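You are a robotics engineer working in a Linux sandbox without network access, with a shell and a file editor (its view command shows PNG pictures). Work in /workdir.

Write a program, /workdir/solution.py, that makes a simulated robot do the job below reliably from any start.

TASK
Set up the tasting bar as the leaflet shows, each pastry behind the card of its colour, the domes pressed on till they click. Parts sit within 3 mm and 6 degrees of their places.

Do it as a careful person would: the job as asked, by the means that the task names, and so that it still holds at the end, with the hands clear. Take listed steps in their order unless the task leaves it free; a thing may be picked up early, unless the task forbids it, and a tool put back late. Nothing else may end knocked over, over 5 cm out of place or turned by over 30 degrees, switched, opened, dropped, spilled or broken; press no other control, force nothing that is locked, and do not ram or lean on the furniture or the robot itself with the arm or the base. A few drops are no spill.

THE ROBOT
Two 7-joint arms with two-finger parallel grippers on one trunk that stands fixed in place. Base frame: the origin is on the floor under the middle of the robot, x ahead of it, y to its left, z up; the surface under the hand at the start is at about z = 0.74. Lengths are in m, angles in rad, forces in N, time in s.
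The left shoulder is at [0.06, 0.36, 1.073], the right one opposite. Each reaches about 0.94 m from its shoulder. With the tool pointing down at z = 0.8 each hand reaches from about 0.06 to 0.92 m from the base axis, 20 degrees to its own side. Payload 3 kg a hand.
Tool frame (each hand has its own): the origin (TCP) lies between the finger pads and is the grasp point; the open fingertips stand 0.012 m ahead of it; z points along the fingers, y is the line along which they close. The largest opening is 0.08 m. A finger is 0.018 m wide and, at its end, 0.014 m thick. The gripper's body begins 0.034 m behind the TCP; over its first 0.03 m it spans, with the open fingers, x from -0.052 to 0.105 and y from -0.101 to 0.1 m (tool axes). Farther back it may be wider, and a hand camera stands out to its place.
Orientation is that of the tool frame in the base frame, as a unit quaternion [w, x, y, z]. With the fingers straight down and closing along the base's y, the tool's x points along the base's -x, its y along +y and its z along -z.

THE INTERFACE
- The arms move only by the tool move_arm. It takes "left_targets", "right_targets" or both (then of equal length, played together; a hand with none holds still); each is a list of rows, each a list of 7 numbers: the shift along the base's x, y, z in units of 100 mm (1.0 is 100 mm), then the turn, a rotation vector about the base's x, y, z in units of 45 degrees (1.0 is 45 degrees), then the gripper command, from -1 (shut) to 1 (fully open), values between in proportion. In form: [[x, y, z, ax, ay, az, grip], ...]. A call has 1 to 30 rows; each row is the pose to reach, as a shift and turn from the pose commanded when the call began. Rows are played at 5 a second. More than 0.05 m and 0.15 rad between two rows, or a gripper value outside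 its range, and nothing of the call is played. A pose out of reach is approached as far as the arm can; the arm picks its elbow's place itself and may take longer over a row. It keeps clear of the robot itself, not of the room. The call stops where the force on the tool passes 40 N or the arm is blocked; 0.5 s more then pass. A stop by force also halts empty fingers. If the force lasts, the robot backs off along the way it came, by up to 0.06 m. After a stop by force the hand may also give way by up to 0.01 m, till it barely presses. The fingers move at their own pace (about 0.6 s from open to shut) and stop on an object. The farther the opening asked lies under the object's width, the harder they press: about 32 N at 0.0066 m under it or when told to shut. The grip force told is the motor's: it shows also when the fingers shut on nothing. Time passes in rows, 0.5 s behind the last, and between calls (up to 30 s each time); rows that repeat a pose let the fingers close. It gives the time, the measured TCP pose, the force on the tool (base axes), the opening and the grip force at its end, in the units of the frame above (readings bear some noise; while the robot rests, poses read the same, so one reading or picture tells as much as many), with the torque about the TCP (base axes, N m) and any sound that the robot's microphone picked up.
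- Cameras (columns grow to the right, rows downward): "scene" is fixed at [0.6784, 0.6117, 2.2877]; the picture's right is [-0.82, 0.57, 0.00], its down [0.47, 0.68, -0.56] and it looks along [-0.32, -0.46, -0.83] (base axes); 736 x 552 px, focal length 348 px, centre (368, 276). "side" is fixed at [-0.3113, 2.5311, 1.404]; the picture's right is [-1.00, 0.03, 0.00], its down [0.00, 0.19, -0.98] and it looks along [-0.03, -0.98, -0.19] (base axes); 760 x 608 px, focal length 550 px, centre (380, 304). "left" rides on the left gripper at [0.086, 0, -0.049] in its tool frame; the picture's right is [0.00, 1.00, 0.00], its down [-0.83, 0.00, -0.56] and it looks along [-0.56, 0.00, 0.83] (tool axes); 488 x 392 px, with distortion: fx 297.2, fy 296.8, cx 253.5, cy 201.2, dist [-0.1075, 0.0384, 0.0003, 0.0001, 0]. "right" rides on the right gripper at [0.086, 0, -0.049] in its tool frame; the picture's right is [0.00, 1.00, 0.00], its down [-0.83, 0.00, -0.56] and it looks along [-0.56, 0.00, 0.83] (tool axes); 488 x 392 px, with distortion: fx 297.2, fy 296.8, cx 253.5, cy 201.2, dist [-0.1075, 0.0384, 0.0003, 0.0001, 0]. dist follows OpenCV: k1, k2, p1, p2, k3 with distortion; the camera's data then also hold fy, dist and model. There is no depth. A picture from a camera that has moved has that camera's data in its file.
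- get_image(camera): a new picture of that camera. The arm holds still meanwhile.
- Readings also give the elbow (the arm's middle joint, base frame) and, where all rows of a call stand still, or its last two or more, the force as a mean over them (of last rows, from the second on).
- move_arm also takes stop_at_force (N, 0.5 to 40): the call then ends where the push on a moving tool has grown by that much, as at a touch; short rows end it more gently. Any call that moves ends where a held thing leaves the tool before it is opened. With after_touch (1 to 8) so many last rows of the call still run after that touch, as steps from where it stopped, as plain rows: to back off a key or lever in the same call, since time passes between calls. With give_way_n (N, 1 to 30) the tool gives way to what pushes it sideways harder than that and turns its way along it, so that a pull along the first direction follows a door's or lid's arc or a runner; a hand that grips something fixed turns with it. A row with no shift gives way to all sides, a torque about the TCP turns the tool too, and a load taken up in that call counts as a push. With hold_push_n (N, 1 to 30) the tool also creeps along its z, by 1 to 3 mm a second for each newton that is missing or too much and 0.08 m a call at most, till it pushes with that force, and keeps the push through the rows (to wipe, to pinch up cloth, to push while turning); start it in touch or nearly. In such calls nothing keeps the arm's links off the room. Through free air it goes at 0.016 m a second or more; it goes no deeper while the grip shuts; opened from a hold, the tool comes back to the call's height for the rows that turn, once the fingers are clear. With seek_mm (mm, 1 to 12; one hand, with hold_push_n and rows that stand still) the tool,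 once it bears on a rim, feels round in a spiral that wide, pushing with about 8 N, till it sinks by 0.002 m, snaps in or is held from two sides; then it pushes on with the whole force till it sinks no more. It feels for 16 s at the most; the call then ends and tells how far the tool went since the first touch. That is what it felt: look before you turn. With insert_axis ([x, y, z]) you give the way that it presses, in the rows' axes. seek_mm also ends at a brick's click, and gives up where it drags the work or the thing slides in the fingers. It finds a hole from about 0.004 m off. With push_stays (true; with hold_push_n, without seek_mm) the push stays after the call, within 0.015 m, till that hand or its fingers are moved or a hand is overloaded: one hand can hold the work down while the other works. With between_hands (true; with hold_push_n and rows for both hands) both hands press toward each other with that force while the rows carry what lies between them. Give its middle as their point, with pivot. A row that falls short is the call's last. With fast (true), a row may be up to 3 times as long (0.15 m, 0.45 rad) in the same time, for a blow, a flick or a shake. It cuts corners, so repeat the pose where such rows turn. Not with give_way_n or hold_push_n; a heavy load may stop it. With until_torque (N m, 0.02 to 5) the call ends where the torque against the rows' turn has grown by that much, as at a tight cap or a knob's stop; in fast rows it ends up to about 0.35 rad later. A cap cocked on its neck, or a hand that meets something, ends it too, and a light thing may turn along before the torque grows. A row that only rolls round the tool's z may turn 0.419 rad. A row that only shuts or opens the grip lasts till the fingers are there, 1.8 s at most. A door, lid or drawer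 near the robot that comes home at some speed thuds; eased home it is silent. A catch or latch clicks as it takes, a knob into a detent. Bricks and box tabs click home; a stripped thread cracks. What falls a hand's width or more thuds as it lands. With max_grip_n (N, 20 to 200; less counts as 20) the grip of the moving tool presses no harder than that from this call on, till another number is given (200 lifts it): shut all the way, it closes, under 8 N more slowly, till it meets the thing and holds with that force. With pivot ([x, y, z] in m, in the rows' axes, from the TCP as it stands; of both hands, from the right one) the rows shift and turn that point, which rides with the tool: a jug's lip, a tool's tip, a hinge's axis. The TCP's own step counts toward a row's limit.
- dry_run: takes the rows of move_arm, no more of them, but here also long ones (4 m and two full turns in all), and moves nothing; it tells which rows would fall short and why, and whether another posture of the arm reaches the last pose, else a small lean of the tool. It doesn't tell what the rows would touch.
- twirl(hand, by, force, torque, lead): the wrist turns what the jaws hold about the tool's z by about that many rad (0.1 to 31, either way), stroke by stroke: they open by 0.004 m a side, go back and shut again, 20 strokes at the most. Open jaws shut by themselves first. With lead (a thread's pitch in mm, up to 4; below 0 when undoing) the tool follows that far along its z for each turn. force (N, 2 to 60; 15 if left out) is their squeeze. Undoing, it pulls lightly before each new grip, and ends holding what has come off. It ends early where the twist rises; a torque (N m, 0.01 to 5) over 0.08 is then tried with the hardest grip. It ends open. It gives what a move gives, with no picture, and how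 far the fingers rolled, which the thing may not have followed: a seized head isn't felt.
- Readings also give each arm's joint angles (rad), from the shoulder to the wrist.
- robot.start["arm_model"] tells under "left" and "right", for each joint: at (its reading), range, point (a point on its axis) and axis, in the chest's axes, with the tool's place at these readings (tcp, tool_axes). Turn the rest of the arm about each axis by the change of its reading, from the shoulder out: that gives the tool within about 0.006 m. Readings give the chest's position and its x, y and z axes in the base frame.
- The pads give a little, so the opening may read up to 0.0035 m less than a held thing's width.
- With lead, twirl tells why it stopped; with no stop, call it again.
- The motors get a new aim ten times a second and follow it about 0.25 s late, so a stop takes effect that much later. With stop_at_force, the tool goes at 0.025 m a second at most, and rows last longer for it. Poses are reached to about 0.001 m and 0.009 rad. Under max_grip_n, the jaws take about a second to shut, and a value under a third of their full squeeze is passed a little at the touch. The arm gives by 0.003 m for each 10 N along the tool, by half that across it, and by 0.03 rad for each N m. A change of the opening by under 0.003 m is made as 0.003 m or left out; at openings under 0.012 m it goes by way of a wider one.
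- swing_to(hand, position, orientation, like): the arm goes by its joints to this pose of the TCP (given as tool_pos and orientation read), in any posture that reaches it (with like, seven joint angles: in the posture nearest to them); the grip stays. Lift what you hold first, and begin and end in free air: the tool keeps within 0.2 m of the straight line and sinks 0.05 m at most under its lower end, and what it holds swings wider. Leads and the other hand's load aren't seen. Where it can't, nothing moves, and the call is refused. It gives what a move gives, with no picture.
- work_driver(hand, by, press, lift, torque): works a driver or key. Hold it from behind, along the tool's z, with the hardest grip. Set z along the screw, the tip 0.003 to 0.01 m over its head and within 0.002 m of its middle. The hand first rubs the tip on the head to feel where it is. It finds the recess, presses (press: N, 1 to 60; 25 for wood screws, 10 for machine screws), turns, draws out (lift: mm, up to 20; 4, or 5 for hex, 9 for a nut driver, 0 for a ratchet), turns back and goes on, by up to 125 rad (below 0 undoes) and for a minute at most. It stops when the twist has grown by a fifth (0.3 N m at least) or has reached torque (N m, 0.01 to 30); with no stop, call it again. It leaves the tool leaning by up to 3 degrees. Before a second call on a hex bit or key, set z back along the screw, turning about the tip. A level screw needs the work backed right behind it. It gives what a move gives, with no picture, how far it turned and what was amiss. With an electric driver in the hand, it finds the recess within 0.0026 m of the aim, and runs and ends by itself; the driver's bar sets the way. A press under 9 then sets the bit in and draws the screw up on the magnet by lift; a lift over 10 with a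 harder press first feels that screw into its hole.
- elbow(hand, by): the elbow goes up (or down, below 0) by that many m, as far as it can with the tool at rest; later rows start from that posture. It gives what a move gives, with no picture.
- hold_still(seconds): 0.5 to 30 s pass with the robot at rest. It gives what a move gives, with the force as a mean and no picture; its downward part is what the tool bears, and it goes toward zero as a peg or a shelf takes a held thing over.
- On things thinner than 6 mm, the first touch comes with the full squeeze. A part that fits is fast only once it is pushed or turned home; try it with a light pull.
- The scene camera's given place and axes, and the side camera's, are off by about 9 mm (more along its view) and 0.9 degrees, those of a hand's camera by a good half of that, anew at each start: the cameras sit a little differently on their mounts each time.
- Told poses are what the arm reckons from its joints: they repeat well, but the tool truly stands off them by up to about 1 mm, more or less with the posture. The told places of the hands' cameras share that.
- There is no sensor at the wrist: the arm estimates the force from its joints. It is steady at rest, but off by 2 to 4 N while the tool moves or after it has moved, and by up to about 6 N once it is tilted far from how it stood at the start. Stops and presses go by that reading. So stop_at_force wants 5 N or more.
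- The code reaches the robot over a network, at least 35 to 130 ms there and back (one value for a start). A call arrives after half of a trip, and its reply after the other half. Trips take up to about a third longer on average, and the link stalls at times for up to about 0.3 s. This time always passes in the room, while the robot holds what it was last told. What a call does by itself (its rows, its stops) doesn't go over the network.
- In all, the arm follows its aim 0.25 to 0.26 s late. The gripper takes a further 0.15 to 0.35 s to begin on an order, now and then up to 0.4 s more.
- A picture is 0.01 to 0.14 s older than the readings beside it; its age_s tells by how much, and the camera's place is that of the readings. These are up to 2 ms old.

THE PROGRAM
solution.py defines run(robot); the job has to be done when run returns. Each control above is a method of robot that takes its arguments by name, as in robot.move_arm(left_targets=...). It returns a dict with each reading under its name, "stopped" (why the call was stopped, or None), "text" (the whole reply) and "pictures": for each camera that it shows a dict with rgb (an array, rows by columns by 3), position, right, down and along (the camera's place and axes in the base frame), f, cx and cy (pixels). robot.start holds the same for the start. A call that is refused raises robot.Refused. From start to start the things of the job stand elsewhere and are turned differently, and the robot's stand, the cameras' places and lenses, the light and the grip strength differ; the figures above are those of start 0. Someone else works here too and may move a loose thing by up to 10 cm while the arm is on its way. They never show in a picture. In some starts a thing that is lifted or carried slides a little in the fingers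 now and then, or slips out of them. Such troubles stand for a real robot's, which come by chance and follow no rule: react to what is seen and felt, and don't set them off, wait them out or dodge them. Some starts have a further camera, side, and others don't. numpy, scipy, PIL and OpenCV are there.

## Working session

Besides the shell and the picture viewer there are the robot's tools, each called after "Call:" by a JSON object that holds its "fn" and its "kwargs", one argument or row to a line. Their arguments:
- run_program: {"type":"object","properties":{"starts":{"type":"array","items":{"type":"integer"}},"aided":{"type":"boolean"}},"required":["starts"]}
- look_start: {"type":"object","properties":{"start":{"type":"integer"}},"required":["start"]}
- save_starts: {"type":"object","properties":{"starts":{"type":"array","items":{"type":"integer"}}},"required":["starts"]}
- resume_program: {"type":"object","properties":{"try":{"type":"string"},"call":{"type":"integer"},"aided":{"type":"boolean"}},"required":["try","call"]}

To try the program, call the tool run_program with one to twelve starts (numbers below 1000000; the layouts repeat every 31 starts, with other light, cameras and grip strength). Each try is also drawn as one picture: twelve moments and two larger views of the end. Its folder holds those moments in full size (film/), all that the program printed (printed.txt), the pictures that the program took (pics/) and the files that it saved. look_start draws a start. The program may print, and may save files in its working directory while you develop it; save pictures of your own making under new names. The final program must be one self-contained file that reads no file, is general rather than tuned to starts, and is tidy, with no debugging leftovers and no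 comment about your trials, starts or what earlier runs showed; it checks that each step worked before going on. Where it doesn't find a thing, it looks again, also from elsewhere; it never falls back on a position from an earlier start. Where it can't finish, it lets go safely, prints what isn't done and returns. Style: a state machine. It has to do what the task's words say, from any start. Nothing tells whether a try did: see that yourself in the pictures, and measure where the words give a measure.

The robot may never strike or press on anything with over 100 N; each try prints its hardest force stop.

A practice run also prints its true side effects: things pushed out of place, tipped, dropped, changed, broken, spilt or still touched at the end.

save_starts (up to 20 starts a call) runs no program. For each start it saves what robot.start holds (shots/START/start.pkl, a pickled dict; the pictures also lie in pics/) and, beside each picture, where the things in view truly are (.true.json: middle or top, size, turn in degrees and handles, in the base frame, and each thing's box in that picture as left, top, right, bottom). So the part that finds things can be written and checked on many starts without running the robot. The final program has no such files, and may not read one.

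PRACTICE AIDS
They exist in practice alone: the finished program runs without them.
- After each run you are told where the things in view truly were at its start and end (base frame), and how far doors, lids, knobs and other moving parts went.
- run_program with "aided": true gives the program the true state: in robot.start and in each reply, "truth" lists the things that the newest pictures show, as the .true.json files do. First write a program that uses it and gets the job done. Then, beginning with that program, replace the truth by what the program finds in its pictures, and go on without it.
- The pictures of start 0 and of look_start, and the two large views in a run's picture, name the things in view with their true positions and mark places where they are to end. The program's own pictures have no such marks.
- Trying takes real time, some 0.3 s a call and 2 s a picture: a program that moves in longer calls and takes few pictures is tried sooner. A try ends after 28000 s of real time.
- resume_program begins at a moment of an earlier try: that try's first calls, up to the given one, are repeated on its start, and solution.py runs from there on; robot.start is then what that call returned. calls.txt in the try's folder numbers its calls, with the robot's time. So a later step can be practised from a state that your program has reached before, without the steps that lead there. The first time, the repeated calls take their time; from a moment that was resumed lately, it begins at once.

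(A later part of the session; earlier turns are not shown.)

```bash
cd /workdir; diff -ru dev/src_v11 dev/src | head -400
```

```text
diff -ru dev/src_v11/05_arm.py dev/src/05_arm.py
--- dev/src_v11/05_arm.py	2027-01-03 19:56:40.277960606 +0000
+++ dev/src/05_arm.py	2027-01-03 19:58:02.888746081 +0000
@@ -72,7 +72,8 @@
         """Goes by the joints to the parking pose, in the arm's plain posture."""
         x, y, z, w = Rotation.from_matrix(tool_axes(self.park)).as_quat()
         try:
-            self.link.call('swing_to', hand=self.name, position=self.park[:3].tolist(), orientation=[w, x, y, z], like=PLAIN_POSTURE)
+            self.link.call('swing_to', hand=self.name, position=self.park[:3].tolist(), orientation=[w, x, y, z],
+                           like=PLAIN_POSTURE)
             self.yaw = self.park[3]
         except self.link.robot.Refused as refusal:
             print('The arm could not be parked:', refusal)
diff -ru dev/src_v11/10_view.py dev/src/10_view.py
--- dev/src_v11/10_view.py	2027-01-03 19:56:40.278072499 +0000
+++ dev/src/10_view.py	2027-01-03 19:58:02.887896533 +0000
@@ -88,16 +88,6 @@
                        y * gain + p1 * (r2 + 2 * y * y) + 2 * p2 * x * y], -1)
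         return xy * self.focal + self.centre
 
-    def rays(self, pixels):
-        k = np.array([[self.focal[0], 0, self.centre[0]], [0, self.focal[1], self.centre[1]], [0, 0, 1]])
-        n = cv2.undistortPointsIter(np.asarray(pixels, float).reshape(-1, 1, 2), k, self.dist, None, None,
-                                    (cv2.TERM_CRITERIA_COUNT, 15, 0)).reshape(-1, 2)
-        return unit(np.c_[n, np.ones(len(n))] @ self.frame.axes.T)
-
-    def on_level(self, pixels, z):
-        d = self.rays(pixels)
-        return self.place + d * ((z - self.place[2]) / np.minimum(d[:, 2], -1e-3))[:, None]
-
     def inside(self, pixels, margin=2.0):
         rows, columns = self.clear.shape
         return np.all((pixels > margin) & (pixels < np.array([columns, rows]) - 1 - margin), axis=-1)
diff -ru dev/src_v11/15_edges.py dev/src/15_edges.py
--- dev/src_v11/15_edges.py	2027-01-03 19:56:40.278103207 +0000
+++ dev/src/15_edges.py	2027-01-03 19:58:02.889347703 +0000
@@ -105,9 +105,9 @@
         frame = about.moved(change) @ held
         matches = [Match(view, shape(frame.local(view.place)), frame, reach) for view in views]
 
-        def misses(trial):
-            trial_frame = about.moved(trial) @ held
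-            return np.concatenate([match.misses(trial_frame) for match in matches])
+        def misses(guess):
+            guessed = about.moved(guess) @ held
+            return np.concatenate([match.misses(guessed) for match in matches])
 
         change = solve(misses, change, slack, reach)
     count, seen = int(np.sum(np.abs(misses(change)) < 1.2)), sum(match.seen for match in matches)
diff -ru dev/src_v11/20_board.py dev/src/20_board.py
--- dev/src_v11/20_board.py	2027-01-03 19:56:40.277991785 +0000
+++ dev/src/20_board.py	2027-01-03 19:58:02.890164187 +0000
@@ -76,10 +76,10 @@
     slots = corners(np.add.outer(WELL_X, np.linspace(-0.02, 0.02, 9)).ravel(), [SLOT_Y], [BOARD_TOP])
     across = np.linspace(-0.008, 0.008, 17)[:, None, None] * np.array([0, 1, 0])
 
-    def slot_depth(trial):
+    def slot_depth(guess):
         depth = 0.0
         for view in views:
-            pixels = view.project(trial(slots + across))
+            pixels = view.project(guess(slots + across))
             light = sample(view.light, pixels)
             depth += np.sum((np.median(light, axis=0) - light.min(axis=0))[view.sees(pixels).all(axis=0)])
         return depth
@@ -98,11 +98,11 @@
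         pads = Match(first, pad_outline(first.opening), first.tool, max(3, reach * 0.6), mean)
         matches = [Match(view, shape(board.local(view.place)), board, reach) for view in views]
 
-        def misses(trial):
+        def misses(guess):
             for view in views:
-                view.correct(trial[:6])
-            trial_board = coarse.moved(trial[6:])
-            return np.concatenate([match.misses(trial_board) for match in matches] + [pads.misses(first.tool)] * 3)
+                view.correct(guess[:6])
+            guessed = coarse.moved(guess[6:])
+            return np.concatenate([match.misses(guessed) for match in matches] + [pads.misses(first.tool)] * 3)
 
         unknowns = solve(misses, unknowns, slack, reach)
         count = int(np.sum(np.abs(misses(unknowns)) < 1.0))
diff -ru dev/src_v11/25_looks.py dev/src/25_looks.py
--- dev/src_v11/25_looks.py	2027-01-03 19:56:40.278027334 +0000
+++ dev/src/25_looks.py	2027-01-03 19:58:02.891178488 +0000
@@ -247,7 +247,8 @@
     hub, spins = 0.85, np.arange(20, 360, 20) * DEG
     # Tipped over, it lies on its knob and shoulder. It is taken by its skirt and set on its rim, from where it drops upright.
     rests = [Rest(UPRIGHT, [Grip(0.04, 0.0145, 0.029)]), Rest((0, 42 * DEG, 0), []),
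-             Rest((0, 133 * DEG, 0), [Grip(0.076, 0.056, 0.021, math.pi, -0.0175, pitches=(-35, -38))] + lying_grips(0.056, 0.021, [-0.022]))]
+             Rest((0, 133 * DEG, 0), [Grip(0.076, 0.056, 0.021, math.pi, -0.0175, pitches=(-35, -38))]
+                  + lying_grips(0.056, 0.021, [-0.022]))]
     SHELL = revolved([(0.029, 0), (0.029, 0.005), (0.0255, 0.018), (0.019, 0.025)])
     KNOB = revolved([(0.0074, 0.03), (0.0074, 0.039), (0.0065, 0.04)])
     STEM = revolved([(0.005, 0.0254)])
@@ -285,10 +286,12 @@
 class Card(Part):
     name, half, height, stands_at, seated_at, sunk = 'card', (0.025, 0.0015), 0.036, 0.0105, 0.018, 0.012
     yaw_step, play, grip_force, stands_free = 10 * DEG, 0.003, 20.0, False
+    FLAT_GRIPS = [Grip(width + 0.01, width, SKIM, (yaw + flip) * DEG, side * reach, 1.0 + 4 * abs(side),
+                       PITCHES[:5] if side else PITCHES)
+                  for width, reach, yaw in ((0.05, 0.019, 90), (0.036, 0.025, 0))
+                  for flip in (0, 180) for side in (0, 0.6, -0.6, 1, -1)]
     rests = [Rest(UPRIGHT, [Grip(0.064, 0.05, 0.0155, 90 * DEG)]),
-             Rest(FACE_UP, [Grip(0.062, 0.05, SKIM, -90 * DEG, -0.014, pitches=(56, 63, 70))]
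-                  + [Grip(width + 0.01, width, SKIM, (yaw + flip) * DEG, side * reach, 1.0 + 4 * abs(side), PITCHES[:5 if side else None])
-                     for width, reach, yaw in ((0.05, 0.019, 90), (0.036, 0.025, 0)) for flip in (0, 180) for side in (0, 0.6, -0.6, 1, -1)])]
+             Rest(FACE_UP, [Grip(0.062, 0.05, SKIM, -90 * DEG, -0.014, pitches=(56, 63, 70))] + FLAT_GRIPS)]
     marks = [Mark(is_busy, corners(np.linspace(-0.012, 0.012, 12), [0], (0.024, 0.026, 0.028)))]
     leans = (-45 * DEG, 45 * DEG)
     SHEET = corners((-0.025, 0.025), (-0.0015, 0.0015), (0, 0.036))
@@ -347,7 +350,8 @@
 
 class Rod(Part):
     name, radius, height, stands_at, seated_at, sunk = 'rod', 0.008, 0.131, 0.008, 0.014, 0.016
-    rests = [Rest(UPRIGHT, [Grip(0.04, 0.015, 0.093)]), Rest(TOP_AHEAD, lying_grips(0.015, SKIM, (0.035, 0.046, 0.02, 0.0, -0.025)))]
+    rests = [Rest(UPRIGHT, [Grip(0.04, 0.015, 0.093)]),
+             Rest(TOP_AHEAD, lying_grips(0.015, SKIM, (0.035, 0.046, 0.02, 0.0, -0.025)))]
     SHAFT = revolved([(0.0077, 0.017), (0.0077, 0.1185)])
     FOOT = revolved([(0.0037, 0), (0.0047, 0.001), (0.0047, 0.017)])
 
@@ -382,7 +386,8 @@
              Rest(FACE_UP, [Grip(0.064, 0.045, SKIM, yaw, shift, cost) for yaw in (0, math.pi)
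                             for shift, cost in ((-0.095, 0.0), (0.0, 3.0))]),
              Rest(UPSIDE_DOWN, [Grip(0.04, 0.018, 0.018, yaw, -0.102) for yaw in (0, math.pi)])]
-    marks = [Mark(is_darker, corners((0.0115, 0.0125), [-0.009], np.linspace(0.016, 0.03, 8)), (0, -1, 0))]    # between its two words
+    WORD_GAP = corners((0.0115, 0.0125), [-0.009], np.linspace(0.016, 0.03, 8))
+    marks = [Mark(is_darker, WORD_GAP, (0, -1, 0))]
     probes = (-0.006, -0.004, -0.002, 0.002, 0.004, 0.006)
     BLOCK = corners((-0.12, 0.12), (-0.009, 0.009), (0, 0.045))
 
diff -ru dev/src_v11/30_scene.py dev/src/30_scene.py
--- dev/src_v11/30_scene.py	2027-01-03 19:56:40.278225635 +0000
+++ dev/src/30_scene.py	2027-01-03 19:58:02.894635330 +0000
@@ -3,7 +3,9 @@
 # ---------------------------------------------------------------- where everything is
 
 Holder = namedtuple('Holder', 'kind row_length half height')
-HOLDERS = (Holder(Pastry, 0.18, (0.135, 0.036), 0.009), Holder(Card, 0.24, (0.165, 0.016), 0.023), Holder(Rod, 0.07, (0.057, 0.018), 0.025))
+HOLDERS = (Holder(Pastry, 0.18, (0.135, 0.036), 0.009),
+           Holder(Card, 0.24, (0.165, 0.016), 0.023),
+           Holder(Rod, 0.07, (0.057, 0.018), 0.025))
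 HOLDER_TOP = 0.0235     # of the rack and the stand
 LEAST_MERIT, SURE_SHARE = 0.3, 0.7
 SEAT_TOLERANCE = 0.004
@@ -239,7 +241,8 @@
             return [view.without(solid for solid in others if solid.bounds[1][2] > level + 0.013) for view in views]
 
         found, others = [], self.part_solids()
-        for rest, level in itertools.product([rest for rest in part.rests if rest.grips], TABLE_Z + np.array([0, 0.02, BOARD_TOP, 0.052])):
+        levels = TABLE_Z + np.array([0, 0.02, BOARD_TOP, 0.052])
+        for rest, level in itertools.product([rest for rest in part.rests if rest.grips], levels):
             yaw_step = part.yaw_step or (rest.turn == TOP_AHEAD) * 6 * DEG
             spotted = spot(bare(level), part.resting_patches(rest), level, None, 0.003, yaw_step, 0.2, 40)
             for _, place in sorted(spotted, key=lambda entry: -entry[0] * self.nearness(entry[1].origin))[:5]:
@@ -272,7 +275,8 @@
             fit = self.measure(part, views, frame, (20, 12, 6, 3, 2))
             return fit.frame if fit.share > 0.35 and fit.count > 20 and apart(fit.frame.origin, frame.origin) < reach else None
         found = self.candidates(part, views, frame.origin[2], (frame.origin, reach + part.radius + max(part.half) + 0.02))
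-        found = [(merit / (1 + apart(at.origin, frame.origin) / 0.05), at) for merit, at in found + [(is_there * fit.share ** 2, fit.frame)]
+        found.append((is_there * fit.share ** 2, fit.frame))
+        found = [(merit / (1 + apart(at.origin, frame.origin) / 0.05), at) for merit, at in found
                  if merit > LEAST_MERIT and apart(at.origin, frame.origin) < reach]
         return like(max(found, key=lambda entry: entry[0])[1], frame) if found else None
 
@@ -297,7 +301,8 @@
             first = group[0]
             heights = {first.stands_at: 1.0}
             if everywhere:
-                levels = [0.0, HOLDER_TOP, BOARD_TOP, first.seated_at + first.sunk] + [first.seated_at] * (first.name != 'dome')
+                levels = [0.0, HOLDER_TOP, BOARD_TOP, first.seated_at + first.sunk]
+                levels += [] if isinstance(first, Dome) else [first.seated_at]
                 heights = dict.fromkeys(levels, 0.9) | heights
             found = [(merit * weight, frame) for height, weight in heights.items()
                      for merit, frame in self.candidates(first, views, TABLE_Z + height)]
@@ -361,7 +366,7 @@
 def mark_evidence(views, mark, frame):
     """How clearly the views show the mark of a part at this frame; below zero if they show that it isn't there."""
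     votes, weights = 0.0, 1e-9
-    for view in views if mark else ():
+    for view in views:
         front = frame.moved((0, 0, 0, 0, 0, math.pi * (frame.local(view.place)[1] > 0)))
         eye, pixels = front.local(view.place), view.project(front(mark.points))
         if view.sees(pixels).all() and (not np.any(mark.normal) or unit(eye) @ mark.normal > 0.25):
diff -ru dev/src_v11/40_plan.py dev/src/40_plan.py
--- dev/src_v11/40_plan.py	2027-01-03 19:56:40.278163487 +0000
+++ dev/src/40_plan.py	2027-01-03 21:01:51.379980182 +0000
@@ -3,7 +3,7 @@
 # ---------------------------------------------------------------- choosing a hand and a grip
 
 EASY_PITCH, MOST_PITCH, MOST_ROLL = 48 * DEG, 74 * DEG, 25 * DEG
-LOOK_HEIGHT = 0.06
+LOOK_HEIGHT, LEEWAY = 0.06, 0.003
 
 Hold = namedtuple('Hold', 'cost grip frame')        # frame: the part in the tool's axes
 Stance = namedtuple('Stance', 'cost pose flipped')
@@ -42,8 +42,9 @@
     jaws = np.vstack([fingers(opening) for opening in openings])
     finger_gap = np.min([clearance(raised(poses, z), jaws, solids) for z in (0.0, 0.015, 0.03)], axis=0)
     toward_other_arm = np.maximum(0.22 - poses[:, 0] - arm.side * poses[:, 1], 0)
+    lean = np.abs(poses[:, 5]) + np.maximum(np.abs(poses[:, 4]) - EASY_PITCH, 0)
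     costs = (6 * np.clip(1 - hand_gap / 0.02, 0, 1) ** 2 + 6 * np.clip(1 - finger_gap / 0.008, 0, 2) ** 2 + 30 * toward_other_arm
-             + 3 * np.clip(1 - eases, 0, 1) ** 2 + (np.abs(poses[:, 5]) + np.maximum(np.abs(poses[:, 4]) - EASY_PITCH, 0)) / (5 * DEG))
+             + 3 * np.clip(1 - eases, 0, 1) ** 2 + lean / (5 * DEG))
     usable = (hand_gap > 0.001) & (finger_gap > 0.0008 - leeway)
     return [Stance(*entry) for entry in zip(costs[usable], poses[usable], flipped[usable])]
 
@@ -53,7 +54,7 @@
 
 
 def pick_stances(arm, part, hold, solids):
-    return stances(arm, part, hold.frame, part.frame, (hold.grip.opening, hold.grip.width), solids, 0.003 * part.is_askew)
+    return stances(arm, part, hold.frame, part.frame, (hold.grip.opening, hold.grip.width), solids, LEEWAY * part.is_askew)
 
 
 def place_stances(arm, part, held, grip, frame, solids):
@@ -101,7 +102,8 @@
 
 def has_way_in(scene, plan):
     """Whether the hand finds a clear way to the part."""
-    return bool(find_route(plan.arm, plan.arm.pose, raised(plan.pick, LOOK_HEIGHT), scene.solids(), hand_body(plan.hold.grip.opening)))
+    return bool(find_route(plan.arm, plan.arm.pose, raised(plan.pick, LOOK_HEIGHT), scene.solids(),
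+                           hand_body(plan.hold.grip.opening)))
 
 
 def has_way_on(scene, plan):
@@ -143,7 +145,8 @@
 def next_plan(scene, arms, jobs, failed):
     """A plan that brings one of the jobs on; parts that have fallen come first."""
     fallen = list(dict.fromkeys(part for part, _ in jobs if part.is_askew))
-    return shifting_plan(scene, arms, fallen, failed) or best_plan(scene, arms, [job for job in jobs if job[0] not in fallen], failed)
+    plain_jobs = [job for job in jobs if job[0] not in fallen]
+    return shifting_plan(scene, arms, fallen, failed) or best_plan(scene, arms, plain_jobs, failed)
 
 
 def clearing_plan(scene, arms, jobs, movable, failed):
@@ -159,25 +162,51 @@
     return shifting_plan(scene, arms, [part for part in movable if part in wanted], failed)
 
 
+def cheapest_reachable(scene, plans):
+    return next((plan for plan in sorted(plans, key=lambda plan: plan.cost)[:40] if has_way_in(scene, plan)), None)
+
+
+def strokes(scene, arms, part, frame, lie, tips, ways):
+    """Yields plans that take the shut fingertips along one of the ways, from over a part that lies like this at this frame."""
+    solids = scene.solids(but=part)
+    rest = Rest(lie, [Grip(0.0, 0.0, tips, yaw * DEG, pitches=[0]) for yaw in (0, 90, 180, 270)])
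+    for hold, arm in itertools.product(holds(part, [rest]), arms):
+        for stance, way in itertools.product(stances(arm, part, hold.frame, frame, [0.0], solids, LEEWAY), ways):
+            poses = stance.pose + np.c_[way, 0 * way]
+            if ease(arm, poses).min() > 0 and clearance(poses, hand_body(0.0), solids, arm).min() > 0:
+                yield Plan(stance.cost + len(way), arm, part, Spot(Frame(way[-1]) @ frame), hold, poses[0], poses[-1])
+
+
 def dragging_plan(scene, arms, parts):
     """A plan that draws one of the parts, if it lies flat in a tight spot, into the open under the shut fingertips."""
     plans = []
     for part in parts:
-        if part.rests_near(part.frame)[0].turn != FACE_UP or part.lowest(part.frame) > TABLE_Z + 0.003:
-            continue
-        solids, ways = scene.solids(but=part), scene.ways_out(part)
-        on_top = Rest(FACE_UP, [Grip(0.0, 0.0, 2 * part.half[1], yaw * DEG, pitches=[0]) for yaw in (0, 90, 180, 270)])
-        for hold, arm in itertools.product(holds(part, [on_top]), arms):
-            for stance, way in itertools.product(pick_stances(arm, part, hold, solids), ways):
-                poses = stance.pose + np.c_[way, 0 * way]
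-                if ease(arm, poses).min() > 0 and clearance(poses, hand_body(0.0), solids, arm).min() > 0:
-                    plans.append(Plan(stance.cost + len(way), arm, part, Spot(Frame(way[-1]) @ part.frame), hold, poses[0], poses[-1]))
-    return next((plan for plan in sorted(plans, key=lambda plan: plan.cost)[:40] if has_way_in(scene, plan)), None)
+        if part.rests_near(part.frame)[0].turn == FACE_UP and part.lowest(part.frame) < TABLE_Z + 0.003:
+            plans += strokes(scene, arms, part, part.frame, FACE_UP, 2 * part.half[1], scene.ways_out(part))
+    return cheapest_reachable(scene, plans)
+
+
+def toppling_plan(scene, arms, parts):
+    """A plan that tips one of the parts, if it is a card that stands against the board or a holder, away from it."""
+    def room(place):
+        return min(solid.distance(place + 0.011 * UP) for solid in scene.furniture())
+
+    plans = []
+    for part in parts:
+        foot, normal = sideways(part.middle(part.frame)) + TABLE_Z * UP, part.frame.axes[:, 1]
+        if isinstance(part, Card) and abs(normal[2]) < math.sin(30 * DEG) and room(foot) > -0.008:
+            away = max((side * unit(sideways(normal)) for side in (1, -1)), key=lambda way: room(foot + 0.012 * way))
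+            behind = upright(foot - 0.027 * away, math.atan2(away[0], -away[1]))
+            plans += strokes(scene, arms, part, behind, UPRIGHT, BOARD_TOP + SKIM, [np.outer(np.linspace(0, 0.04, 5), away)])
+    return cheapest_reachable(scene, plans)
 
 
 def centring_plan(scene, arms, part):
     """A plan to close the fingers on a pastry in its cup, along the way that it is off the middle."""
-    plans = [Plan(hold.cost + stance.cost + travel_cost(arm.pose, stance.pose) + 30 * (tool_axes(stance.pose)[:, 0] @ unit(part.offset)) ** 2,
-                  arm, part, part.seat, hold, stance.pose, stance.pose)
-             for hold in holds(part, [part.CENTRING]) for arm in arms for stance in pick_stances(arm, part, hold, scene.solids(but=part))]
-    return next((plan for plan in sorted(plans, key=lambda plan: plan.cost)[:40] if has_way_in(scene, plan)), None)
+    plans = []
+    for hold, arm in itertools.product(holds(part, [part.CENTRING]), arms):
+        for stance in pick_stances(arm, part, hold, scene.solids(but=part)):
+            across = tool_axes(stance.pose)[:, 0] @ unit(part.offset)
+            cost = hold.cost + stance.cost + travel_cost(arm.pose, stance.pose) + 30 * across ** 2
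+            plans.append(Plan(cost, arm, part, part.seat, hold, stance.pose, stance.pose))
+    return cheapest_reachable(scene, plans)
diff -ru dev/src_v11/50_job.py dev/src/50_job.py
--- dev/src_v11/50_job.py	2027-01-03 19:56:40.277913864 +0000
+++ dev/src/50_job.py	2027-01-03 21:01:51.381422406 +0000
@@ -28,6 +28,7 @@
     CHECK = auto()
     CENTRE = auto()
     DRAG = auto()
+    TOPPLE = auto()
     PUT_BACK = auto()
     FINISH = auto()
     DONE = auto()
@@ -253,8 +254,9 @@
         if self.adopt(plan):
             self.tries[self.part] += isinstance(self.seat, Spot)
             return State.APPROACH
-        if self.adopt(dragging_plan(scene, self.arms, [part for part, _ in jobs])):
-            return State.DRAG
+        for make_plan, state in ((dragging_plan, State.DRAG), (toppling_plan, State.TOPPLE)):
+            if self.adopt(make_plan(scene, self.arms, [part for part, _ in jobs])):
+                return state
         if may_survey:
             return State.SURVEY
         self.given_up.update(step)
@@ -447,6 +449,15 @@
             arm.rise(LOOK_HEIGHT)
         return State.SURVEY
 
+    def topple(self):
+        """Strokes over the top edge of a card that stands in a tight spot, so that it comes to lie in the open."""
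+        arm, plan = self.arm, self.plan
+        if self.go_over_part():
+            arm.move(raised(plan.pick, LOOK_HEIGHT - 0.005))
+            if arm.lower(plan.pick, TOUCH, 0.002) < 0.002:
+                arm.move(plan.place, speed=0.02, stop_at_force=TOUCH + 2)
+        return self.lose('there is no room to grip it')
+
     def put_back(self):
         """Chooses where to set down a part that can't be brought to its place."""
         if self.fallbacks:
```

```bash
cd /workdir; cat tmp/mkexp.py; echo ------; cat tmp/b_go.py; echo ------; cat tmp/c349.py; echo -----; cat dev/nolog.py; echo ----; cat dev/logger.py; echo ---; cat dev/none.py
```

```text
"mkexp.py RUN call body.py : solution.py = src + state of that run at that call + body"
import sys; sys.path.insert(0,'/workdir/dev')
from rv import *
import base64,subprocess
R=Run(sys.argv[1]); n=int(sys.argv[2]); x=[s for s in R.S if s['n1']<=n][-1]; st=R.L[0][2]
blob=base64.b64encode(pickle.dumps(dict(x=x,arm_model=st['arm_model'],chest=st['chest position'],trodden=[np.array(f[0]) for f,k in R.S[0]['parts'] if f],first=R.S[0]))).decode()
open('/workdir/tmp/exp.py','w').write('''
import pickle as _p,base64 as _b
_S=_p.loads(_b.b64decode(%r))
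def restore(robot):
    _p.dump(_S,open('parent.pkl','wb'))
    robot.start.setdefault('arm_model',_S['arm_model']); robot.start.setdefault('chest position',_S['chest'])
    job=Job(robot); x=_S['x']; sc=job.scene; F=lambda f:f and Frame(*f); sc.board=F(x['board']); sc.leaflet=F(x['leaflet'])
    for y in (_S['first'],x):
        for p,(f,k) in zip(sc.parts,y['parts']): p.frame=F(f); p.offset=np.zeros(3); p.seat=None if k is None else sc.seats[k]
        sc.note_holders()
    sc.area=cv2.convexHull(np.array([p[:2] for p in _S['trodden']],np.float32)); job.surveys=1
    for a in job.arms:
        c=x['cams'][a.name]; a.camera=Camera.__new__(Camera); a.camera.seat=Frame(*c[0]); a.camera.correction=c[1]; a.camera.table_tint=c[2]
        p=a.pose; a.yaw=math.atan2(p[1]-a.shoulder[1],p[0]-a.shoulder[0])+a.side*a.read('joint angles')[6]*(1 if a.side>0 else 1)*a.side*a.side
        a.asked_opening=0.0 if a.squeeze>8 else a.opening
    return job,x
'''%blob+open(sys.argv[3]).read())
subprocess.run(['/workdir/dev/build.sh','tmp/exp.py'])
------
def run(robot):
    job,x=restore(robot); job.arm=max(job.arms,key=lambda a:np.linalg.norm(a.pose[:3]-a.park[:3])); job.lost_at=job.arm.pose[:3]
    job.part=lost=job.scene.parts[x['part']]
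    choose=Job.choose
    Job.choose=lambda self: State.FINISH if lost.seat and not (isinstance(lost,Pastry) and np.linalg.norm(lost.offset)>CENTRED) or self.given_up else choose(self)
    job.run()
------
import sys; sys.path.insert(0,'/workdir/dev')
from nolog import *
sc,view,ns=first('058_start349')
for seat in sc.seats:
    if seat.kind in (Cup,Pastry,Dome) or seat.kind is Card and seat.flavour!='yellow': sc.put(next(p for p in sc.parts if seat.takes(p) and not p.seat),seat,np.zeros(3))
card=next(p for p in sc.parts if str(p)=='yellow card'); card.frame=None
vs=[view(n) for n in ns if 486<=n<=536]
sc.find_missing(vs,True); f=card.frame
print('found',f and (card.middle(f).round(4),f.yaw/DEG,f.tilt/DEG,card.is_askew,sc.board.local(f.origin)))
arms=fake_arms(Run('056_start322')); seat=next(s for s in sc.open_seats() if s.takes(card))
if f:
    why(sc,arms,card); print(tell(next_plan(sc,arms,[(card,seat)],[])))
card.frame=None
for h in (0,.0105,.0235,.03): print(h,[(round(m,2),card.middle(f).round(4)) for m,f in sc.candidates(card,vs,TABLE_Z+h)[:2]])
print(sorted([(round(m,2),card.middle(f).round(4).tolist(),round(f.tilt/DEG)) for m,f in sc.fallen_candidates(card,vs)])[::-1][:5])
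-----
"Scene and views of a run without a log, from its pictures: sc,view=first(run); view(n)"
import sys,glob,os,json; sys.path.insert(0,'/workdir/dev')
from rv import *
SEAT=Frame((0.086,0,-0.049),np.array([[0,1,0],[-0.829,0,-0.559],[-0.559,0,0.829]]).T)
def first(run):
    fs={int(os.path.basename(f).split('_')[0]):f for f in glob.glob(f'/workdir/runs/{run}/pix/*.png') if not os.path.basename(f).startswith('000')}
    cams={}
    def view(n,opening=.08):
        f=fs[n]; p=json.load(open(f[:-4]+'.json')); p['rgb']=cv2.imread(f)[:,:,::-1].copy(); h=f[:-4].split('_')[-1]
        if h not in cams: cams[h]=Camera(p,told_frame(p)@SEAT.inverse())
        v=View(p,cams[h],opening); v.rgb=p['rgb']; return v
    vs0=[view(n) for n in sorted(fs)[:12]]
    own=[[v for v in vs0 if v.camera is c] for c in cams.values()]
    for vs in own:
        vs[0].camera.correction[:3]=find_pads(vs)
        for v in vs: v.update()
    coarse=spot_board(vs0); fits=[calibrate(vs,coarse) for vs in own]
    sc=Scene(); sc.board=upright((*fits[0].frame.origin[:2],TABLE_Z),fits[0].frame.yaw); sc.leaflet=find_leaflet(vs0); sc.find_missing(vs0,False)
    return sc,view,sorted(fs)
----


import pickle as _pk
class _Logged:
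    def __init__(s,robot):
        s._r=robot; s.start=robot.start; s.Refused=robot.Refused; s._f=open('log.pkl','wb'); s.n=0; s._put('start',{},robot.start); s.t=0
    def _put(s,name,kw,r):
        r=dict(r); r['pictures']={c:{k:v for k,v in p.items() if k!='rgb'} for c,p in r.get('pictures',{}).items()}
        s.t=r.get('t',getattr(s,'t',0))
        _pk.dump((s.n,name,kw,r),s._f); s._f.flush()
    def __getattr__(s,name):
        def f(**kw):
            r=getattr(s._r,name)(**kw); s.n+=1; s._put(name,kw,r); return r
        return f
_run=run
def run(robot):
    global LOG,measure_held
    LOG=_Logged(robot); tr=open('trace.txt','w'); notes=[]; mm=lambda v:','.join('%.1f'%(x*1e3) for x in v); fr=open('scenes.pkl','wb')
    def wrapped(name):
        f=getattr(Job,name)
        def g(self):
            n=LOG.n; notes.clear()
            try: r=f(self)
            except Exception:
                import traceback; print('!!CRASH',traceback.format_exc()); raise
            p=self.plan
            if name=='choose' and p: notes.append('cost %.0f yaw %.0f>%.0f pitch %.0f %s'%(p.cost,p.pick[3]/DEG,p.place[3]/DEG,p.pick[4]/DEG,type(p.seat).__name__))
            if name=='survey': notes[:]=[x for x in notes if x.startswith('R')]+['missing '+','.join(str(q) for q in self.scene.parts if not q.frame)]
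            print(n,'%.0f'%LOG.t,name,'>',r.name,str(self.part).replace(' ','_'),self.arm and self.arm.name[0],*notes,file=tr,flush=True)
            F=lambda f:f and (f.origin,f.axes); sc=self.scene
            _pk.dump(dict(n0=n,n1=LOG.n,state=name,next=r.name,part=self.part and sc.parts.index(self.part),board=F(sc.board),leaflet=F(sc.leaflet),held=F(self.held),goal=self.goal,
                     seat=sc.seats.index(self.seat) if self.seat in sc.seats else None,parts=[(F(q.frame),q.seat and sc.seats.index(q.seat)) for q in sc.parts],
                     cams={a.name:a.camera and (F(a.camera.seat),a.camera.correction,a.camera.table_tint) for a in self.arms}),fr); fr.flush()
            return r
        setattr(Job,name,g)
    if 'Job' in globals():
        for st in State:
            if st.name!='DONE': wrapped(st.name.lower())
        mb,mh,ms,cb,lo,fa=Scene.measure_board,measure_held,Scene.measure,globals()['calibrate'],Arm.lower,Job.fail
        def mb2(self,view,board,seat,load):
            f=mb(self,view,board,seat,load); notes.append('B(%s %.2f %d)'%(mm(self.board.local(f.frame(seat.frame.origin))[:2]-seat.frame.origin[:2]),f.share,f.count)); return f
        def mh2(view,part,held,*a):
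            f=mh(view,part,held,*a); lv=upright(view.tool.origin,tool_pose(view.tool,0)[3]); o=view.tool@held; rv=cv2.Rodrigues(lv.axes.T@f.frame.axes@o.axes.T@lv.axes)[0][:,0]/DEG
            notes.append('H(%s p%.1f y%.1f %.2f %d)'%(mm((lv.local(f.frame.origin)-lv.local(o.origin))[::2]),rv[1],rv[2],f.share,f.count)); return f
        def ms2(self,part,views,frame,*a,**k):
            f=ms(self,part,views,frame,*a,**k)
            if len(views)==1 and f.share>.3 or part.seat: notes.append('%s(%s %.2f %d)'%('R'+part.name[:2] if part.seat else 'M',mm((f.frame.origin-frame.origin)[:2]),f.share,f.count))
            return f
        def cb2(views,coarse):
            f=cb(views,coarse); notes.append('Rcal(%.2f %d)'%(f.share,f.count)); return f
        def lo2(self,goal,force,step=0.004):
            h=lo(self,goal,force,step)
            if h>.0012: notes.append('left%.1f'%(h*1e3))
            return h
        def fa2(self,what): notes.append('!!'+what); return fa(self,what)
        Scene.measure_board,measure_held,Scene.measure,Arm.lower,Job.fail=mb2,mh2,ms2,lo2,fa2; globals()['calibrate']=cb2
    _run(LOG)
---
```

```bash
cd /workdir; cat dev/src/50_job.py
```

```text
# ---------------------------------------------------------------- the job

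# Survey poses of the left hand (x, y, z, yaw, pitch in degrees); the right hand takes their mirror images.
# The second round looks from elsewhere.
SURVEYS = (((0.42, 0.48, 1.12, 0, 15), (0.68, 0.42, 1.12, 0, 5), (0.66, 0.07, 1.12, 10, 5),
            (0.45, 0.08, 1.12, 0, 15), (0.63, 0.08, 1.03, -110, 10), (0.60, 0.0, 1.0, 45, 10)),
           ((0.40, 0.52, 1.04, 60, 10), (0.62, 0.56, 1.04, 70, 10), (0.70, 0.32, 1.04, -170, -10),
            (0.68, 0.12, 1.06, -60, 10), (0.42, 0.22, 1.02, -50, 10)))
MOST_TRIES, MOST_MISSES, MOST_NUDGES, MOST_SURVEYS = 9, 18, 5, 30
TOUCH, MOST_PRESS = 5.0, 33.0
SOFT_SINK = 0.004
CENTRED = 0.0012        # a pastry farther off the middle of its cup is nudged there


class State(Enum):
    SURVEY = auto()
    CHOOSE = auto()
    APPROACH = auto()
    GRASP = auto()
    CARRY = auto()
    AIM = auto()
    INSERT = auto()
    PRESS = auto()
    SETTLE = auto()
    RELEASE = auto()
    CHECK = auto()
    CENTRE = auto()
    DRAG = auto()
    TOPPLE = auto()
    PUT_BACK = auto()
    FINISH = auto()
    DONE = auto()


class Job:
    """The state machine: each state is the method of its name and returns the next state."""

    def __init__(self, robot):
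        self.link = Link(robot)
        self.arms = [Arm(self.link, 'left'), Arm(self.link, 'right')]
        self.scene = Scene()
        self.surveys = 0
        self.rounds, self.views = 0, []     # survey rounds and their views since anything was last touched
        self.lost_at = None                 # where to look more closely in the next survey
        self.tries, self.nudges, self.failed_plans, self.given_up = Counter(), Counter(), [], set()
        self.doubted = set()                # seats at which the board seemed moved
        self.plan = self.arm = self.part = None
        self.seat = self.fallbacks = None   # where the part is taken, and where it can be put back
        self.held = None                    # its frame in the tool, while it is held
        self.held_share = None              # how well its outline fitted there at best
        self.board = None                   # the board as this hand's camera has it
        self.known_poses = {}               # tool poses that are known to have the part at a seat
        self.overview = None                # the part as seen from over it
        self.goal = self.misses = self.spiral = None

    def run(self):
        state = State.SURVEY
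        while state is not State.DONE:
            try:
                state = getattr(self, state.name.lower())()
            except Exception as error:
                print('Cannot go on:', repr(error))
                state = State.DONE if state is State.FINISH else State.FINISH
        for seat in self.scene.seats:
            if not self.scene.is_filled(seat):
                print('Not done:', seat)

    # ---- helpers

    @property
    def grip(self):
        return self.plan.hold.grip

    def travel(self, arm, goal, over=0.0):
        """Takes the hand, with what it holds, by a clear way to this height over the goal. Returns whether it got there."""
        load = (self.part, self.held) if self.held and arm is self.arm else ()
        route = find_route(arm, arm.pose, raised(goal, over), self.scene.solids(), hand_body(arm.opening, *load))
        return bool(route) and arm.can_follow(route + [goal] * bool(over)) and arm.move(*route)

    def park(self, arms):
        for arm in arms:
            is_parked = np.linalg.norm(arm.pose[:3] - arm.park[:3]) < 0.02 or self.travel(arm, arm.park)
            if not is_parked:
                arm.rise(max(0.03, 0.98 - arm.pose[2]))
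                is_parked = self.travel(arm, arm.park)
            if arm.twist > 0.15 if is_parked else arm.pose[2] > 0.95:
                arm.swing_home()

    def look_round(self, arm):
        """Views from the survey's poses and from round the place where a part was lost."""
        self.park(self.arms)
        arm.set_opening(FULL_OPENING)
        poses = [pose_at((x, y * arm.side, z), yaw * arm.side * DEG, pitch * DEG)
                 for x, y, z, yaw, pitch in SURVEYS[self.rounds % len(SURVEYS)]]
        if self.lost_at is not None and arm is self.arm:
            x, y = self.lost_at[:2] - arm.shoulder[:2]
            poses += [pose_at((*self.lost_at[:2], TABLE_Z + 0.2), math.atan2(y, x) + yaw * DEG, 10 * DEG) for yaw in (-60, 0, 60)]
        lowest = self.part.headroom if self.part and not self.part.frame else 0.0
        return [arm.look() for pose in poses if self.travel(arm, raised(pose, max(0.0, lowest - pose[2])))]

    def find_board(self):
        """Finds the board and calibrates both cameras on it."""
        own_views = [[view for view in self.views if view.camera is arm.camera] for arm in self.arms]
        if not all(own_views):
            return
        for views in own_views:
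            views[0].camera.correction[:3] = find_pads(views)
            for view in views:
                view.update()
        coarse = spot_board(self.views)
        fits = [calibrate(views, coarse) for views in own_views] if coarse else []
        if fits and min(fit.share for fit in fits) > SURE_SHARE / self.rounds:
            a, b = (fit.frame for fit in fits)
            self.scene.board = upright((*(a.origin + b.origin)[:2] / 2, TABLE_Z), a.yaw + wrap(b.yaw - a.yaw) / 2)

    def adopt(self, plan):
        """Makes this the present plan, if there is one."""
        if plan:
            self.plan, self.arm, self.part, self.seat = plan, plan.arm, plan.part, plan.seat
        return bool(plan)

    def go_over_part(self):
        """Takes the other hand away and this one, open, over the part. Returns whether it got there."""
        arm = self.arm
        self.rounds, self.views = 0, []
        self.park(other for other in self.arms if other is not arm or arm.twist > 0.45)
        if arm.asked_opening != self.grip.opening:
            arm.set_opening(self.grip.opening)
        return self.travel(arm, self.plan.pick, LOOK_HEIGHT)

    def fail(self, what):
        """Counts a failed try on the present part."""
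        print(f'{self.part}: {what}')
        self.tries[self.part] += 1
        self.failed_plans.append(self.plan)

    def lose(self, what):
        """Backs off and has the part looked for."""
        self.fail(what)
        if self.part.frame:
            self.scene.mistaken.append((self.part, self.part.middle(self.part.frame)))
        self.held = self.part.frame = self.part.seat = None
        self.lost_at = self.arm.pose[:3]
        self.arm.rise(max(0.05, self.part.headroom - self.arm.pose[2]))
        return State.SURVEY

    def aim_hand(self, frame):
        """Notes that the part stands at this frame and sets the goal so that the planned hold fits it."""
        hold, pick = self.plan.hold.frame, self.plan.pick
        aligned = self.part.like(frame, tool_frame(pick) @ hold)
        self.part.frame = like(aligned, frame)
        self.goal = tool_pose(aligned @ hold.inverse(), pick[3])

    def close_on_part(self):
        arm, part = self.arm, self.part
        if part.is_soft:
            arm.set_opening(self.grip.width + 0.004, max_grip_n=part.grip_force)
            arm.cradle([self.grip.width - 0.0009] * 2 + [self.grip.width] * 2, SOFT_SINK)
        else:
            arm.set_opening(0.0, max_grip_n=part.grip_force)
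        pose = arm.pose
        self.held = tool_frame(pose_at(pose, self.goal[3], pose[4], self.goal[5])).inverse() @ part.frame
        self.held.origin[1], self.held_share, self.misses = self.plan.hold.frame.origin[1], SURE_SHARE, 0

    def feels_part(self):
        return not self.arm.is_shut and self.arm.squeeze > 0.8

    def watch_part(self):
        """Looks at the held part and notes if it has slid, unless a touch has just told its height.

        Returns the view, or None if the part is gone.
        """
        arm, part = self.arm, self.part
        view = arm.look()
        fit = measure_held(view, part, self.held, self.held_share, not self.misses)
        is_seen = (part.is_soft and part.solids(fit.frame)[0].distance(view.tool.origin) < 0.009
                   and max([fit.share] + colour_shares([view], part, fit.frame)) > 0.4)
        if not (is_seen or self.feels_part()):
            return None
        self.held, self.held_share = view.tool.inverse() @ fit.frame, max(self.held_share, fit.share)
        return view

    def watch_board(self, view, load):
        """Notes where this view has the board at the seat. Returns False if the board seems to have been moved."""
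        scene, seat = self.scene, self.seat
        fit = scene.measure_board(view, self.board, seat, load)
        if fit.share < 0.35 or apart(fit.frame(seat.frame.origin), scene.board(seat.frame.origin)) > 1.5 * SEAT_TOLERANCE:
            return seat in self.doubted or fit.count < 10 and self.board is not scene.board
        if fit.count > 25:
            self.board = fit.frame
        return True

    def pastry_below(self):
        return next(part for part in self.scene.parts if part.seat in self.seat.needs)

    def sees_pastry_shifted(self, view):
        """Whether the pastry that the held dome is to cover has left the middle of its cup."""
        pastry = self.pastry_below()
        fit, offset = self.scene.find_in_seat(view, self.board, pastry, pastry.seat)
        is_shifted = fit.share > 0.6 and np.linalg.norm(offset) > 1.5 * CENTRED and self.nudges[pastry] < MOST_NUDGES
        if is_shifted:
            pastry.offset = offset
        return is_shifted

    def has_clicked(self):
        return any('snap' in sound or 'click' in sound for sound in self.link.sounds)

    def set_down_here(self):
        """Lowers the held part until it touches something."""
        self.arm.lower(raised(self.arm.pose, TABLE_Z - self.part.lowest(self.arm.tool @ self.held)), TOUCH)
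        self.seat = Spot(self.arm.tool @ self.held)

    # ---- states

    def survey(self):
        """Looks over the whole table with both hands and finds the board, the leaflet and the parts."""
        scene = self.scene
        for arm in self.arms:
            self.views += self.look_round(arm)
        self.surveys, self.rounds, self.lost_at = self.surveys + 1, self.rounds + 1, None
        if scene.board:
            scene.find_board_again(self.views)
        else:
            self.find_board()
        if scene.board:
            scene.leaflet = find_leaflet(self.views) or scene.leaflet
            scene.review(self.views)
            scene.find_missing(self.views, self.surveys > 1, LEAST_MERIT / self.rounds)
        if self.rounds < len(SURVEYS) and not all(part.frame for part in scene.parts):
            return State.SURVEY
        return State.CHOOSE if scene.board else State.FINISH

    def choose(self):
        """Picks the next part of the first unfinished step, with a hand and a grip for it."""
        scene = self.scene
        for part in scene.parts:
            if (isinstance(part, Pastry) and part.seat and not scene.is_covered(part.seat)
                    and np.linalg.norm(part.offset) > CENTRED and self.nudges[part] < MOST_NUDGES):
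                self.nudges[part] += 1
                if self.adopt(centring_plan(scene, self.arms, part)):
                    return State.CENTRE
        may_survey = not self.rounds and self.surveys < MOST_SURVEYS
        waiting = [seat for seat in scene.open_seats() if seat not in self.given_up]
        if not waiting:
            return State.SURVEY if may_survey else State.FINISH
        step = [seat for seat in waiting if seat.kind is waiting[0].kind]
        loose = [part for part in scene.parts if part.frame and not part.seat and self.tries[part] < MOST_TRIES]
        jobs = [(part, seat) for seat in step for part in loose if seat.takes(part)]
        plan = next_plan(scene, self.arms, jobs, self.failed_plans)
        if jobs and not plan:
            plan = clearing_plan(scene, self.arms, jobs, [part for part in loose if part.stands_free], self.failed_plans)
        if self.adopt(plan):
            self.tries[self.part] += isinstance(self.seat, Spot)
            return State.APPROACH
        for make_plan, state in ((dragging_plan, State.DRAG), (toppling_plan, State.TOPPLE)):
            if self.adopt(make_plan(scene, self.arms, [part for part, _ in jobs])):
                return state
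        if may_survey:
            return State.SURVEY
        self.given_up.update(step)
        return State.CHOOSE

    def approach(self):
        """Goes over the part and looks where it is now."""
        arm, part, scene = self.arm, self.part, self.scene
        if not self.go_over_part():
            self.fail('the hand did not get over it')
            return State.CHOOSE
        self.overview = arm.look()
        frame = scene.find_again(part, self.overview)
        if frame is None:
            return self.lose('not where it was')
        if apart(frame.origin, part.frame.origin) > 0.005:
            self.tries[part] += 1
            part.frame = frame
            return State.CHOOSE
        self.aim_hand(frame)
        return State.GRASP

    def grasp(self):
        """Goes down round the part, looks at it once more, closes the fingers and lifts it."""
        arm, part, scene = self.arm, self.part, self.scene
        over = SOFT_SINK * part.is_soft
        arm.move(raised(self.goal, LOOK_HEIGHT - 0.005))
        if arm.lower(raised(self.goal, over), TOUCH) > 0.002:
            return self.lose('the hand met something on its way down')
        view = arm.look()
        self.fallbacks = scene.fallback_spots(part)
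        if not scene.is_hidden(part, view):
            fit = scene.measure(part, [view], part.frame, may_turn=False, rise=0.0005)
            if fit.share < 0.27 or apart(fit.frame.origin, part.frame.origin) > 0.005 + part.play:
                return self.lose('not between the fingers')
            self.aim_hand(scene.measure(part, [self.overview, view], fit.frame, (6, 3, 2), may_turn=False, rise=0.001).frame)
        arm.move(raised(self.goal, over))
        if self.grip.tips == SKIM:
            arm.lower(raised(self.goal, -2 * SKIM), TOUCH, 0.001)
        self.close_on_part()
        if abs(arm.opening - self.grip.width) > (0.007 if part.is_soft else 0.004):
            arm.set_opening(self.grip.opening)
            return self.lose('missed by the fingers')
        self.known_poses = {spot: [self.goal] for spot in self.fallbacks if apart(spot.frame.origin, part.frame.origin) < 0.006}
        self.known_poses[self.seat] = [self.plan.place]
        part.frame = None
        arm.rise(0.03, speed=0.05)
        return State.CARRY if self.watch_part() else self.lose('slipped out')

    def carry(self):
        """Takes the part over its place."""
        arm, part, scene = self.arm, self.part, self.scene
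        options = place_stances(arm, part, self.held, self.grip, self.seat.release_frame(scene.board), scene.solids())
        options.sort(key=lambda stance: stance.cost + part.flip_cost * stance.flipped + travel_cost(arm.pose, stance.pose))
        self.board, self.misses, self.spiral = scene.board, 0, 0
        for pose in [stance.pose for stance in options[:6]] + self.known_poses.get(self.seat, []):
            if self.travel(arm, pose, LOOK_HEIGHT):
                return State.AIM
            if not self.watch_part():
                return self.lose('slipped out')
        self.fail('no way to its place')
        return State.PUT_BACK

    def aim(self):
        """Measures the part in the fingers and the board, and brings the part close over its place."""
        arm, part, seat = self.arm, self.part, self.seat
        for is_close in (False, True)[self.misses > 0:]:
            view = self.watch_part()
            if not view:
                return self.lose('slipped out')
            now = arm.tool @ self.held
            if isinstance(seat, Seat) and not self.watch_board(view, part.solids(now)):
                self.doubted.add(seat)
                self.fail('the board is not where it was')
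                return State.PUT_BACK
            if isinstance(seat, Seat) and isinstance(part, Dome) and self.sees_pastry_shifted(view):
                self.fail('the pastry has shifted')
                return State.PUT_BACK
            board = self.board
            if isinstance(seat, Seat) and isinstance(part, (Pastry, Dome)):
                board = self.scene.centre_on_cup(view.without(part.solids(now) * part.is_soft), board, seat)
            self.goal = tool_pose(part.like(seat.release_frame(board), now) @ self.held.inverse(), arm.yaw)
            if not is_close:
                arm.move(raised(self.goal, arm.pose[2] - self.goal[2] - 0.003))
                arm.lower(raised(self.goal, seat.depth + 0.012), TOUCH + 1)
        return State.INSERT

    def insert(self):
        """Lowers the part into its place; after each landing on the rim, at the next point of a small spiral."""
        arm, part, seat = self.arm, self.part, self.seat
        angle, radius = 2.4 * self.spiral, 0.0006 * self.spiral ** 0.6
        goal = self.goal + [radius * math.cos(angle), radius * math.sin(angle), 0, 0, 0, 0]
        self.link.sounds.clear()
        arm.lower(raised(goal, seat.depth + 0.004), TOUCH + 1)
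        beyond = 0.0 if part.is_soft else 0.02      # all but a soft part are lowered until they touch
        left = arm.lower(raised(goal, -beyond), TOUCH + 1, 0.002 if seat.depth else 0.001) - beyond
        if not part.is_soft and not self.feels_part():
            return self.lose('slipped out')
        is_dome = isinstance(part, Dome) and isinstance(seat, Seat)
        if not seat.depth or left < 0.45 * seat.depth or is_dome and self.has_clicked():
            return State.PRESS if is_dome else State.RELEASE
        self.misses, self.spiral, self.held_share = self.misses + 1, self.spiral + 1, SURE_SHARE
        if left > seat.depth + 0.002:       # it touched early, so it has slid down in the fingers
            self.spiral = 0
        if left > seat.depth - 0.002:       # it stands on the rim, which tells how high it sits in the fingers
            self.held = arm.tool.inverse() @ Frame((seat.depth - left) * UP) @ arm.tool @ self.held
        arm.rise(seat.depth + 0.006)
        if self.misses < MOST_MISSES:
            return State.AIM
        self.fail('does not go in')
        arm.rise(0.03)
        return State.PUT_BACK

    def press(self):
        """Presses the dome down until it clicks. If the hand leans or it won't click, leaves it for a new grip."""
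        arm = self.arm
        start = aim = arm.tool.origin
        for _ in range(24 if abs(self.goal[4]) < 24 * DEG else 0):
            if self.has_clicked() or arm.push > MOST_PRESS:
                break
            step = 0.7 * sideways(start - arm.tool.origin) - 0.0015 * UP       # under load the arm also yields sideways
            arm.nudge(step)
            aim = aim + step
        arm.nudge(arm.tool.origin - aim)
        if self.has_clicked():
            return State.SETTLE
        self.fail('has not clicked')
        self.seat = Spot(self.seat.release_frame(self.board))
        return State.RELEASE

    def settle(self):
        """Slides the dome, with the cup that it has caught, so that the pastry comes nearer to the middle of the well."""
        arm, pastry = self.arm, self.pastry_below()
        middle = self.board @ pastry.seat.frame
        fit = self.scene.measure(pastry, [arm.look()], middle)
        now = np.average([arm.tool(self.held.origin), fit.frame.origin], axis=0, weights=(0.4, 0.6 * (fit.share > 0.45)))
        goal = arm.tool.origin + middle.origin - now
        for _ in range(2):
            arm.nudge(np.clip(sideways(goal - arm.tool.origin), -0.001, 0.001))
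        return State.RELEASE

    def release(self):
        """Opens the fingers and takes the hand up."""
        self.arm.set_opening(release_opening(self.grip))
        self.held = None
        self.arm.rise(LOOK_HEIGHT)
        return State.CHECK

    def check(self):
        """Looks whether the part stands where it was to go."""
        part, seat, scene = self.part, self.seat, self.scene
        view = self.arm.look()
        if isinstance(seat, Spot):
            part.frame, part.is_askew = seat.frame, seat.frame.tilt > LEVEL
            part.frame = scene.find_again(part, view)
            if not part.frame:
                return self.lose('did not stay where it was set down')
            return State.CHOOSE if seat is self.plan.seat else State.SURVEY
        self.watch_board(view, part.solids(self.board @ seat.frame))
        fit, offset = scene.find_in_seat(view, self.board, part, seat)
        if seat_evidence([view], part, fit) < 0.35 or np.linalg.norm(offset) > SEAT_TOLERANCE + part.play:
            return self.lose('is not in its place')
        scene.put(part, seat, offset)
        return State.CHOOSE

    def centre(self):
        """Nudges a pastry to the middle of its cup: the fingers close there until both just touch it."""
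        arm, part, seat, scene = self.arm, self.part, self.seat, self.scene
        if not self.go_over_part():
            return State.CHOOSE
        view, self.board = arm.look(), scene.board
        if not self.watch_board(view, []):
            self.doubted.add(seat)
            return State.SURVEY
        self.aim_hand(scene.centre_on_cup(view, self.board, seat) @ seat.frame)
        arm.move(raised(self.goal, 0.02))
        if arm.lower(self.goal, TOUCH, 0.002) < 0.003:
            arm.set_opening(self.grip.width, max_grip_n=part.grip_force)
        return State.RELEASE

    def drag(self):
        """Draws a flat part out of a tight spot under the shut fingertips."""
        arm, plan = self.arm, self.plan
        self.fail('there is no room to grip it')
        if self.go_over_part():
            arm.move(raised(plan.pick, LOOK_HEIGHT - 0.005))
            if arm.lower(raised(plan.pick, -0.004), TOUCH, 0.002) < 0.008:
                arm.move(arm.pose + plan.place - plan.pick, speed=0.03, hold_push_n=TOUCH + 2)
                self.part.frame = self.seat.frame
            arm.rise(LOOK_HEIGHT)
        return State.SURVEY

    def topple(self):
        """Strokes over the top edge of a card that stands in a tight spot, so that it comes to lie in the open."""
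        arm, plan = self.arm, self.plan
        if self.go_over_part():
            arm.move(raised(plan.pick, LOOK_HEIGHT - 0.005))
            if arm.lower(plan.pick, TOUCH, 0.002) < 0.002:
                arm.move(plan.place, speed=0.02, stop_at_force=TOUCH + 2)
        return self.lose('there is no room to grip it')

    def put_back(self):
        """Chooses where to set down a part that can't be brought to its place."""
        if self.fallbacks:
            self.seat = self.fallbacks.pop(0)
            return State.CARRY
        self.set_down_here()
        return State.RELEASE

    def finish(self):
        """Sets down what is still held and takes both hands away."""
        if self.held:
            self.set_down_here()
            self.release()
        self.park(self.arms)
        return State.DONE


def run(robot):
    Job(robot).run()
```

```bash
cd /workdir; cat runs/058_start349/printed.txt; sed -n 425,470p runs/058_start349/calls.txt | cut -c1-200; ls runs/058_start349 runs/058_start349/pics | tail -60
```

```text
yellow card: slipped out
Not done: yellow card
425 587.1 s move_arm
426 587.2 s get_image
427 588.2 s move_arm
428 591.6 s move_arm
429 591.6 s get_image
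430 592.7 s move_arm
431 594.7 s move_arm
432 596.5 s move_arm
433 596.5 s get_image
434 596.8 s dry_run
435 599.1 s move_arm
436 599.2 s get_image
437 601.1 s move_arm
438 601.1 s dry_run
439 604.5 s move_arm
440 606.2 s move_arm
441 606.3 s dry_run
442 607.5 s move_arm
443 607.5 s get_image
444 607.6 s dry_run
445 610.4 s move_arm
446 610.6 s get_image
447 610.7 s dry_run
448 613.9 s move_arm
449 613.9 s get_image
450 614.0 s dry_run
451 616.4 s move_arm
452 616.4 s get_image
453 616.5 s dry_run
454 620.9 s move_arm
455 621.0 s get_image
456 621.0 s dry_run
457 624.2 s move_arm
458 627.2 s move_arm
459 627.2 s get_image
460 627.3 s dry_run
461 631.5 s move_arm
462 633.1 s swing_to
463 634.8 s move_arm
464 634.9 s dry_run
465 636.0 s move_arm
466 636.1 s get_image
467 636.2 s dry_run
468 638.9 s move_arm
469 639.0 s get_image
470 639.1 s dry_run
690_right.json
690_right.png
693_right.json
693_right.png
697_right.json
697_right.png
700_right.json
700_right.png
703_right.json
703_right.png
710_right.json
710_right.png
714_right.json
714_right.png
717_right.json
717_right.png
721_right.json
721_right.png
724_right.json
724_right.png
727_right.json
727_right.png
733_right.json
733_right.png
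740_left.json
740_left.png
744_left.json
744_left.png
748_left.json
748_left.png
751_left.json
751_left.png
754_left.json
754_left.png
760_left.json
760_left.png
767_left.json
767_left.png
770_left.json
770_left.png
773_left.json
773_left.png
776_left.json
776_left.png
779_left.json
779_left.png
783_left.json
783_left.png
791_right.json
791_right.png
794_right.json
794_right.png
797_right.json
797_right.png
800_right.json
800_right.png
803_right.json
803_right.png
807_right.json
807_right.png
```

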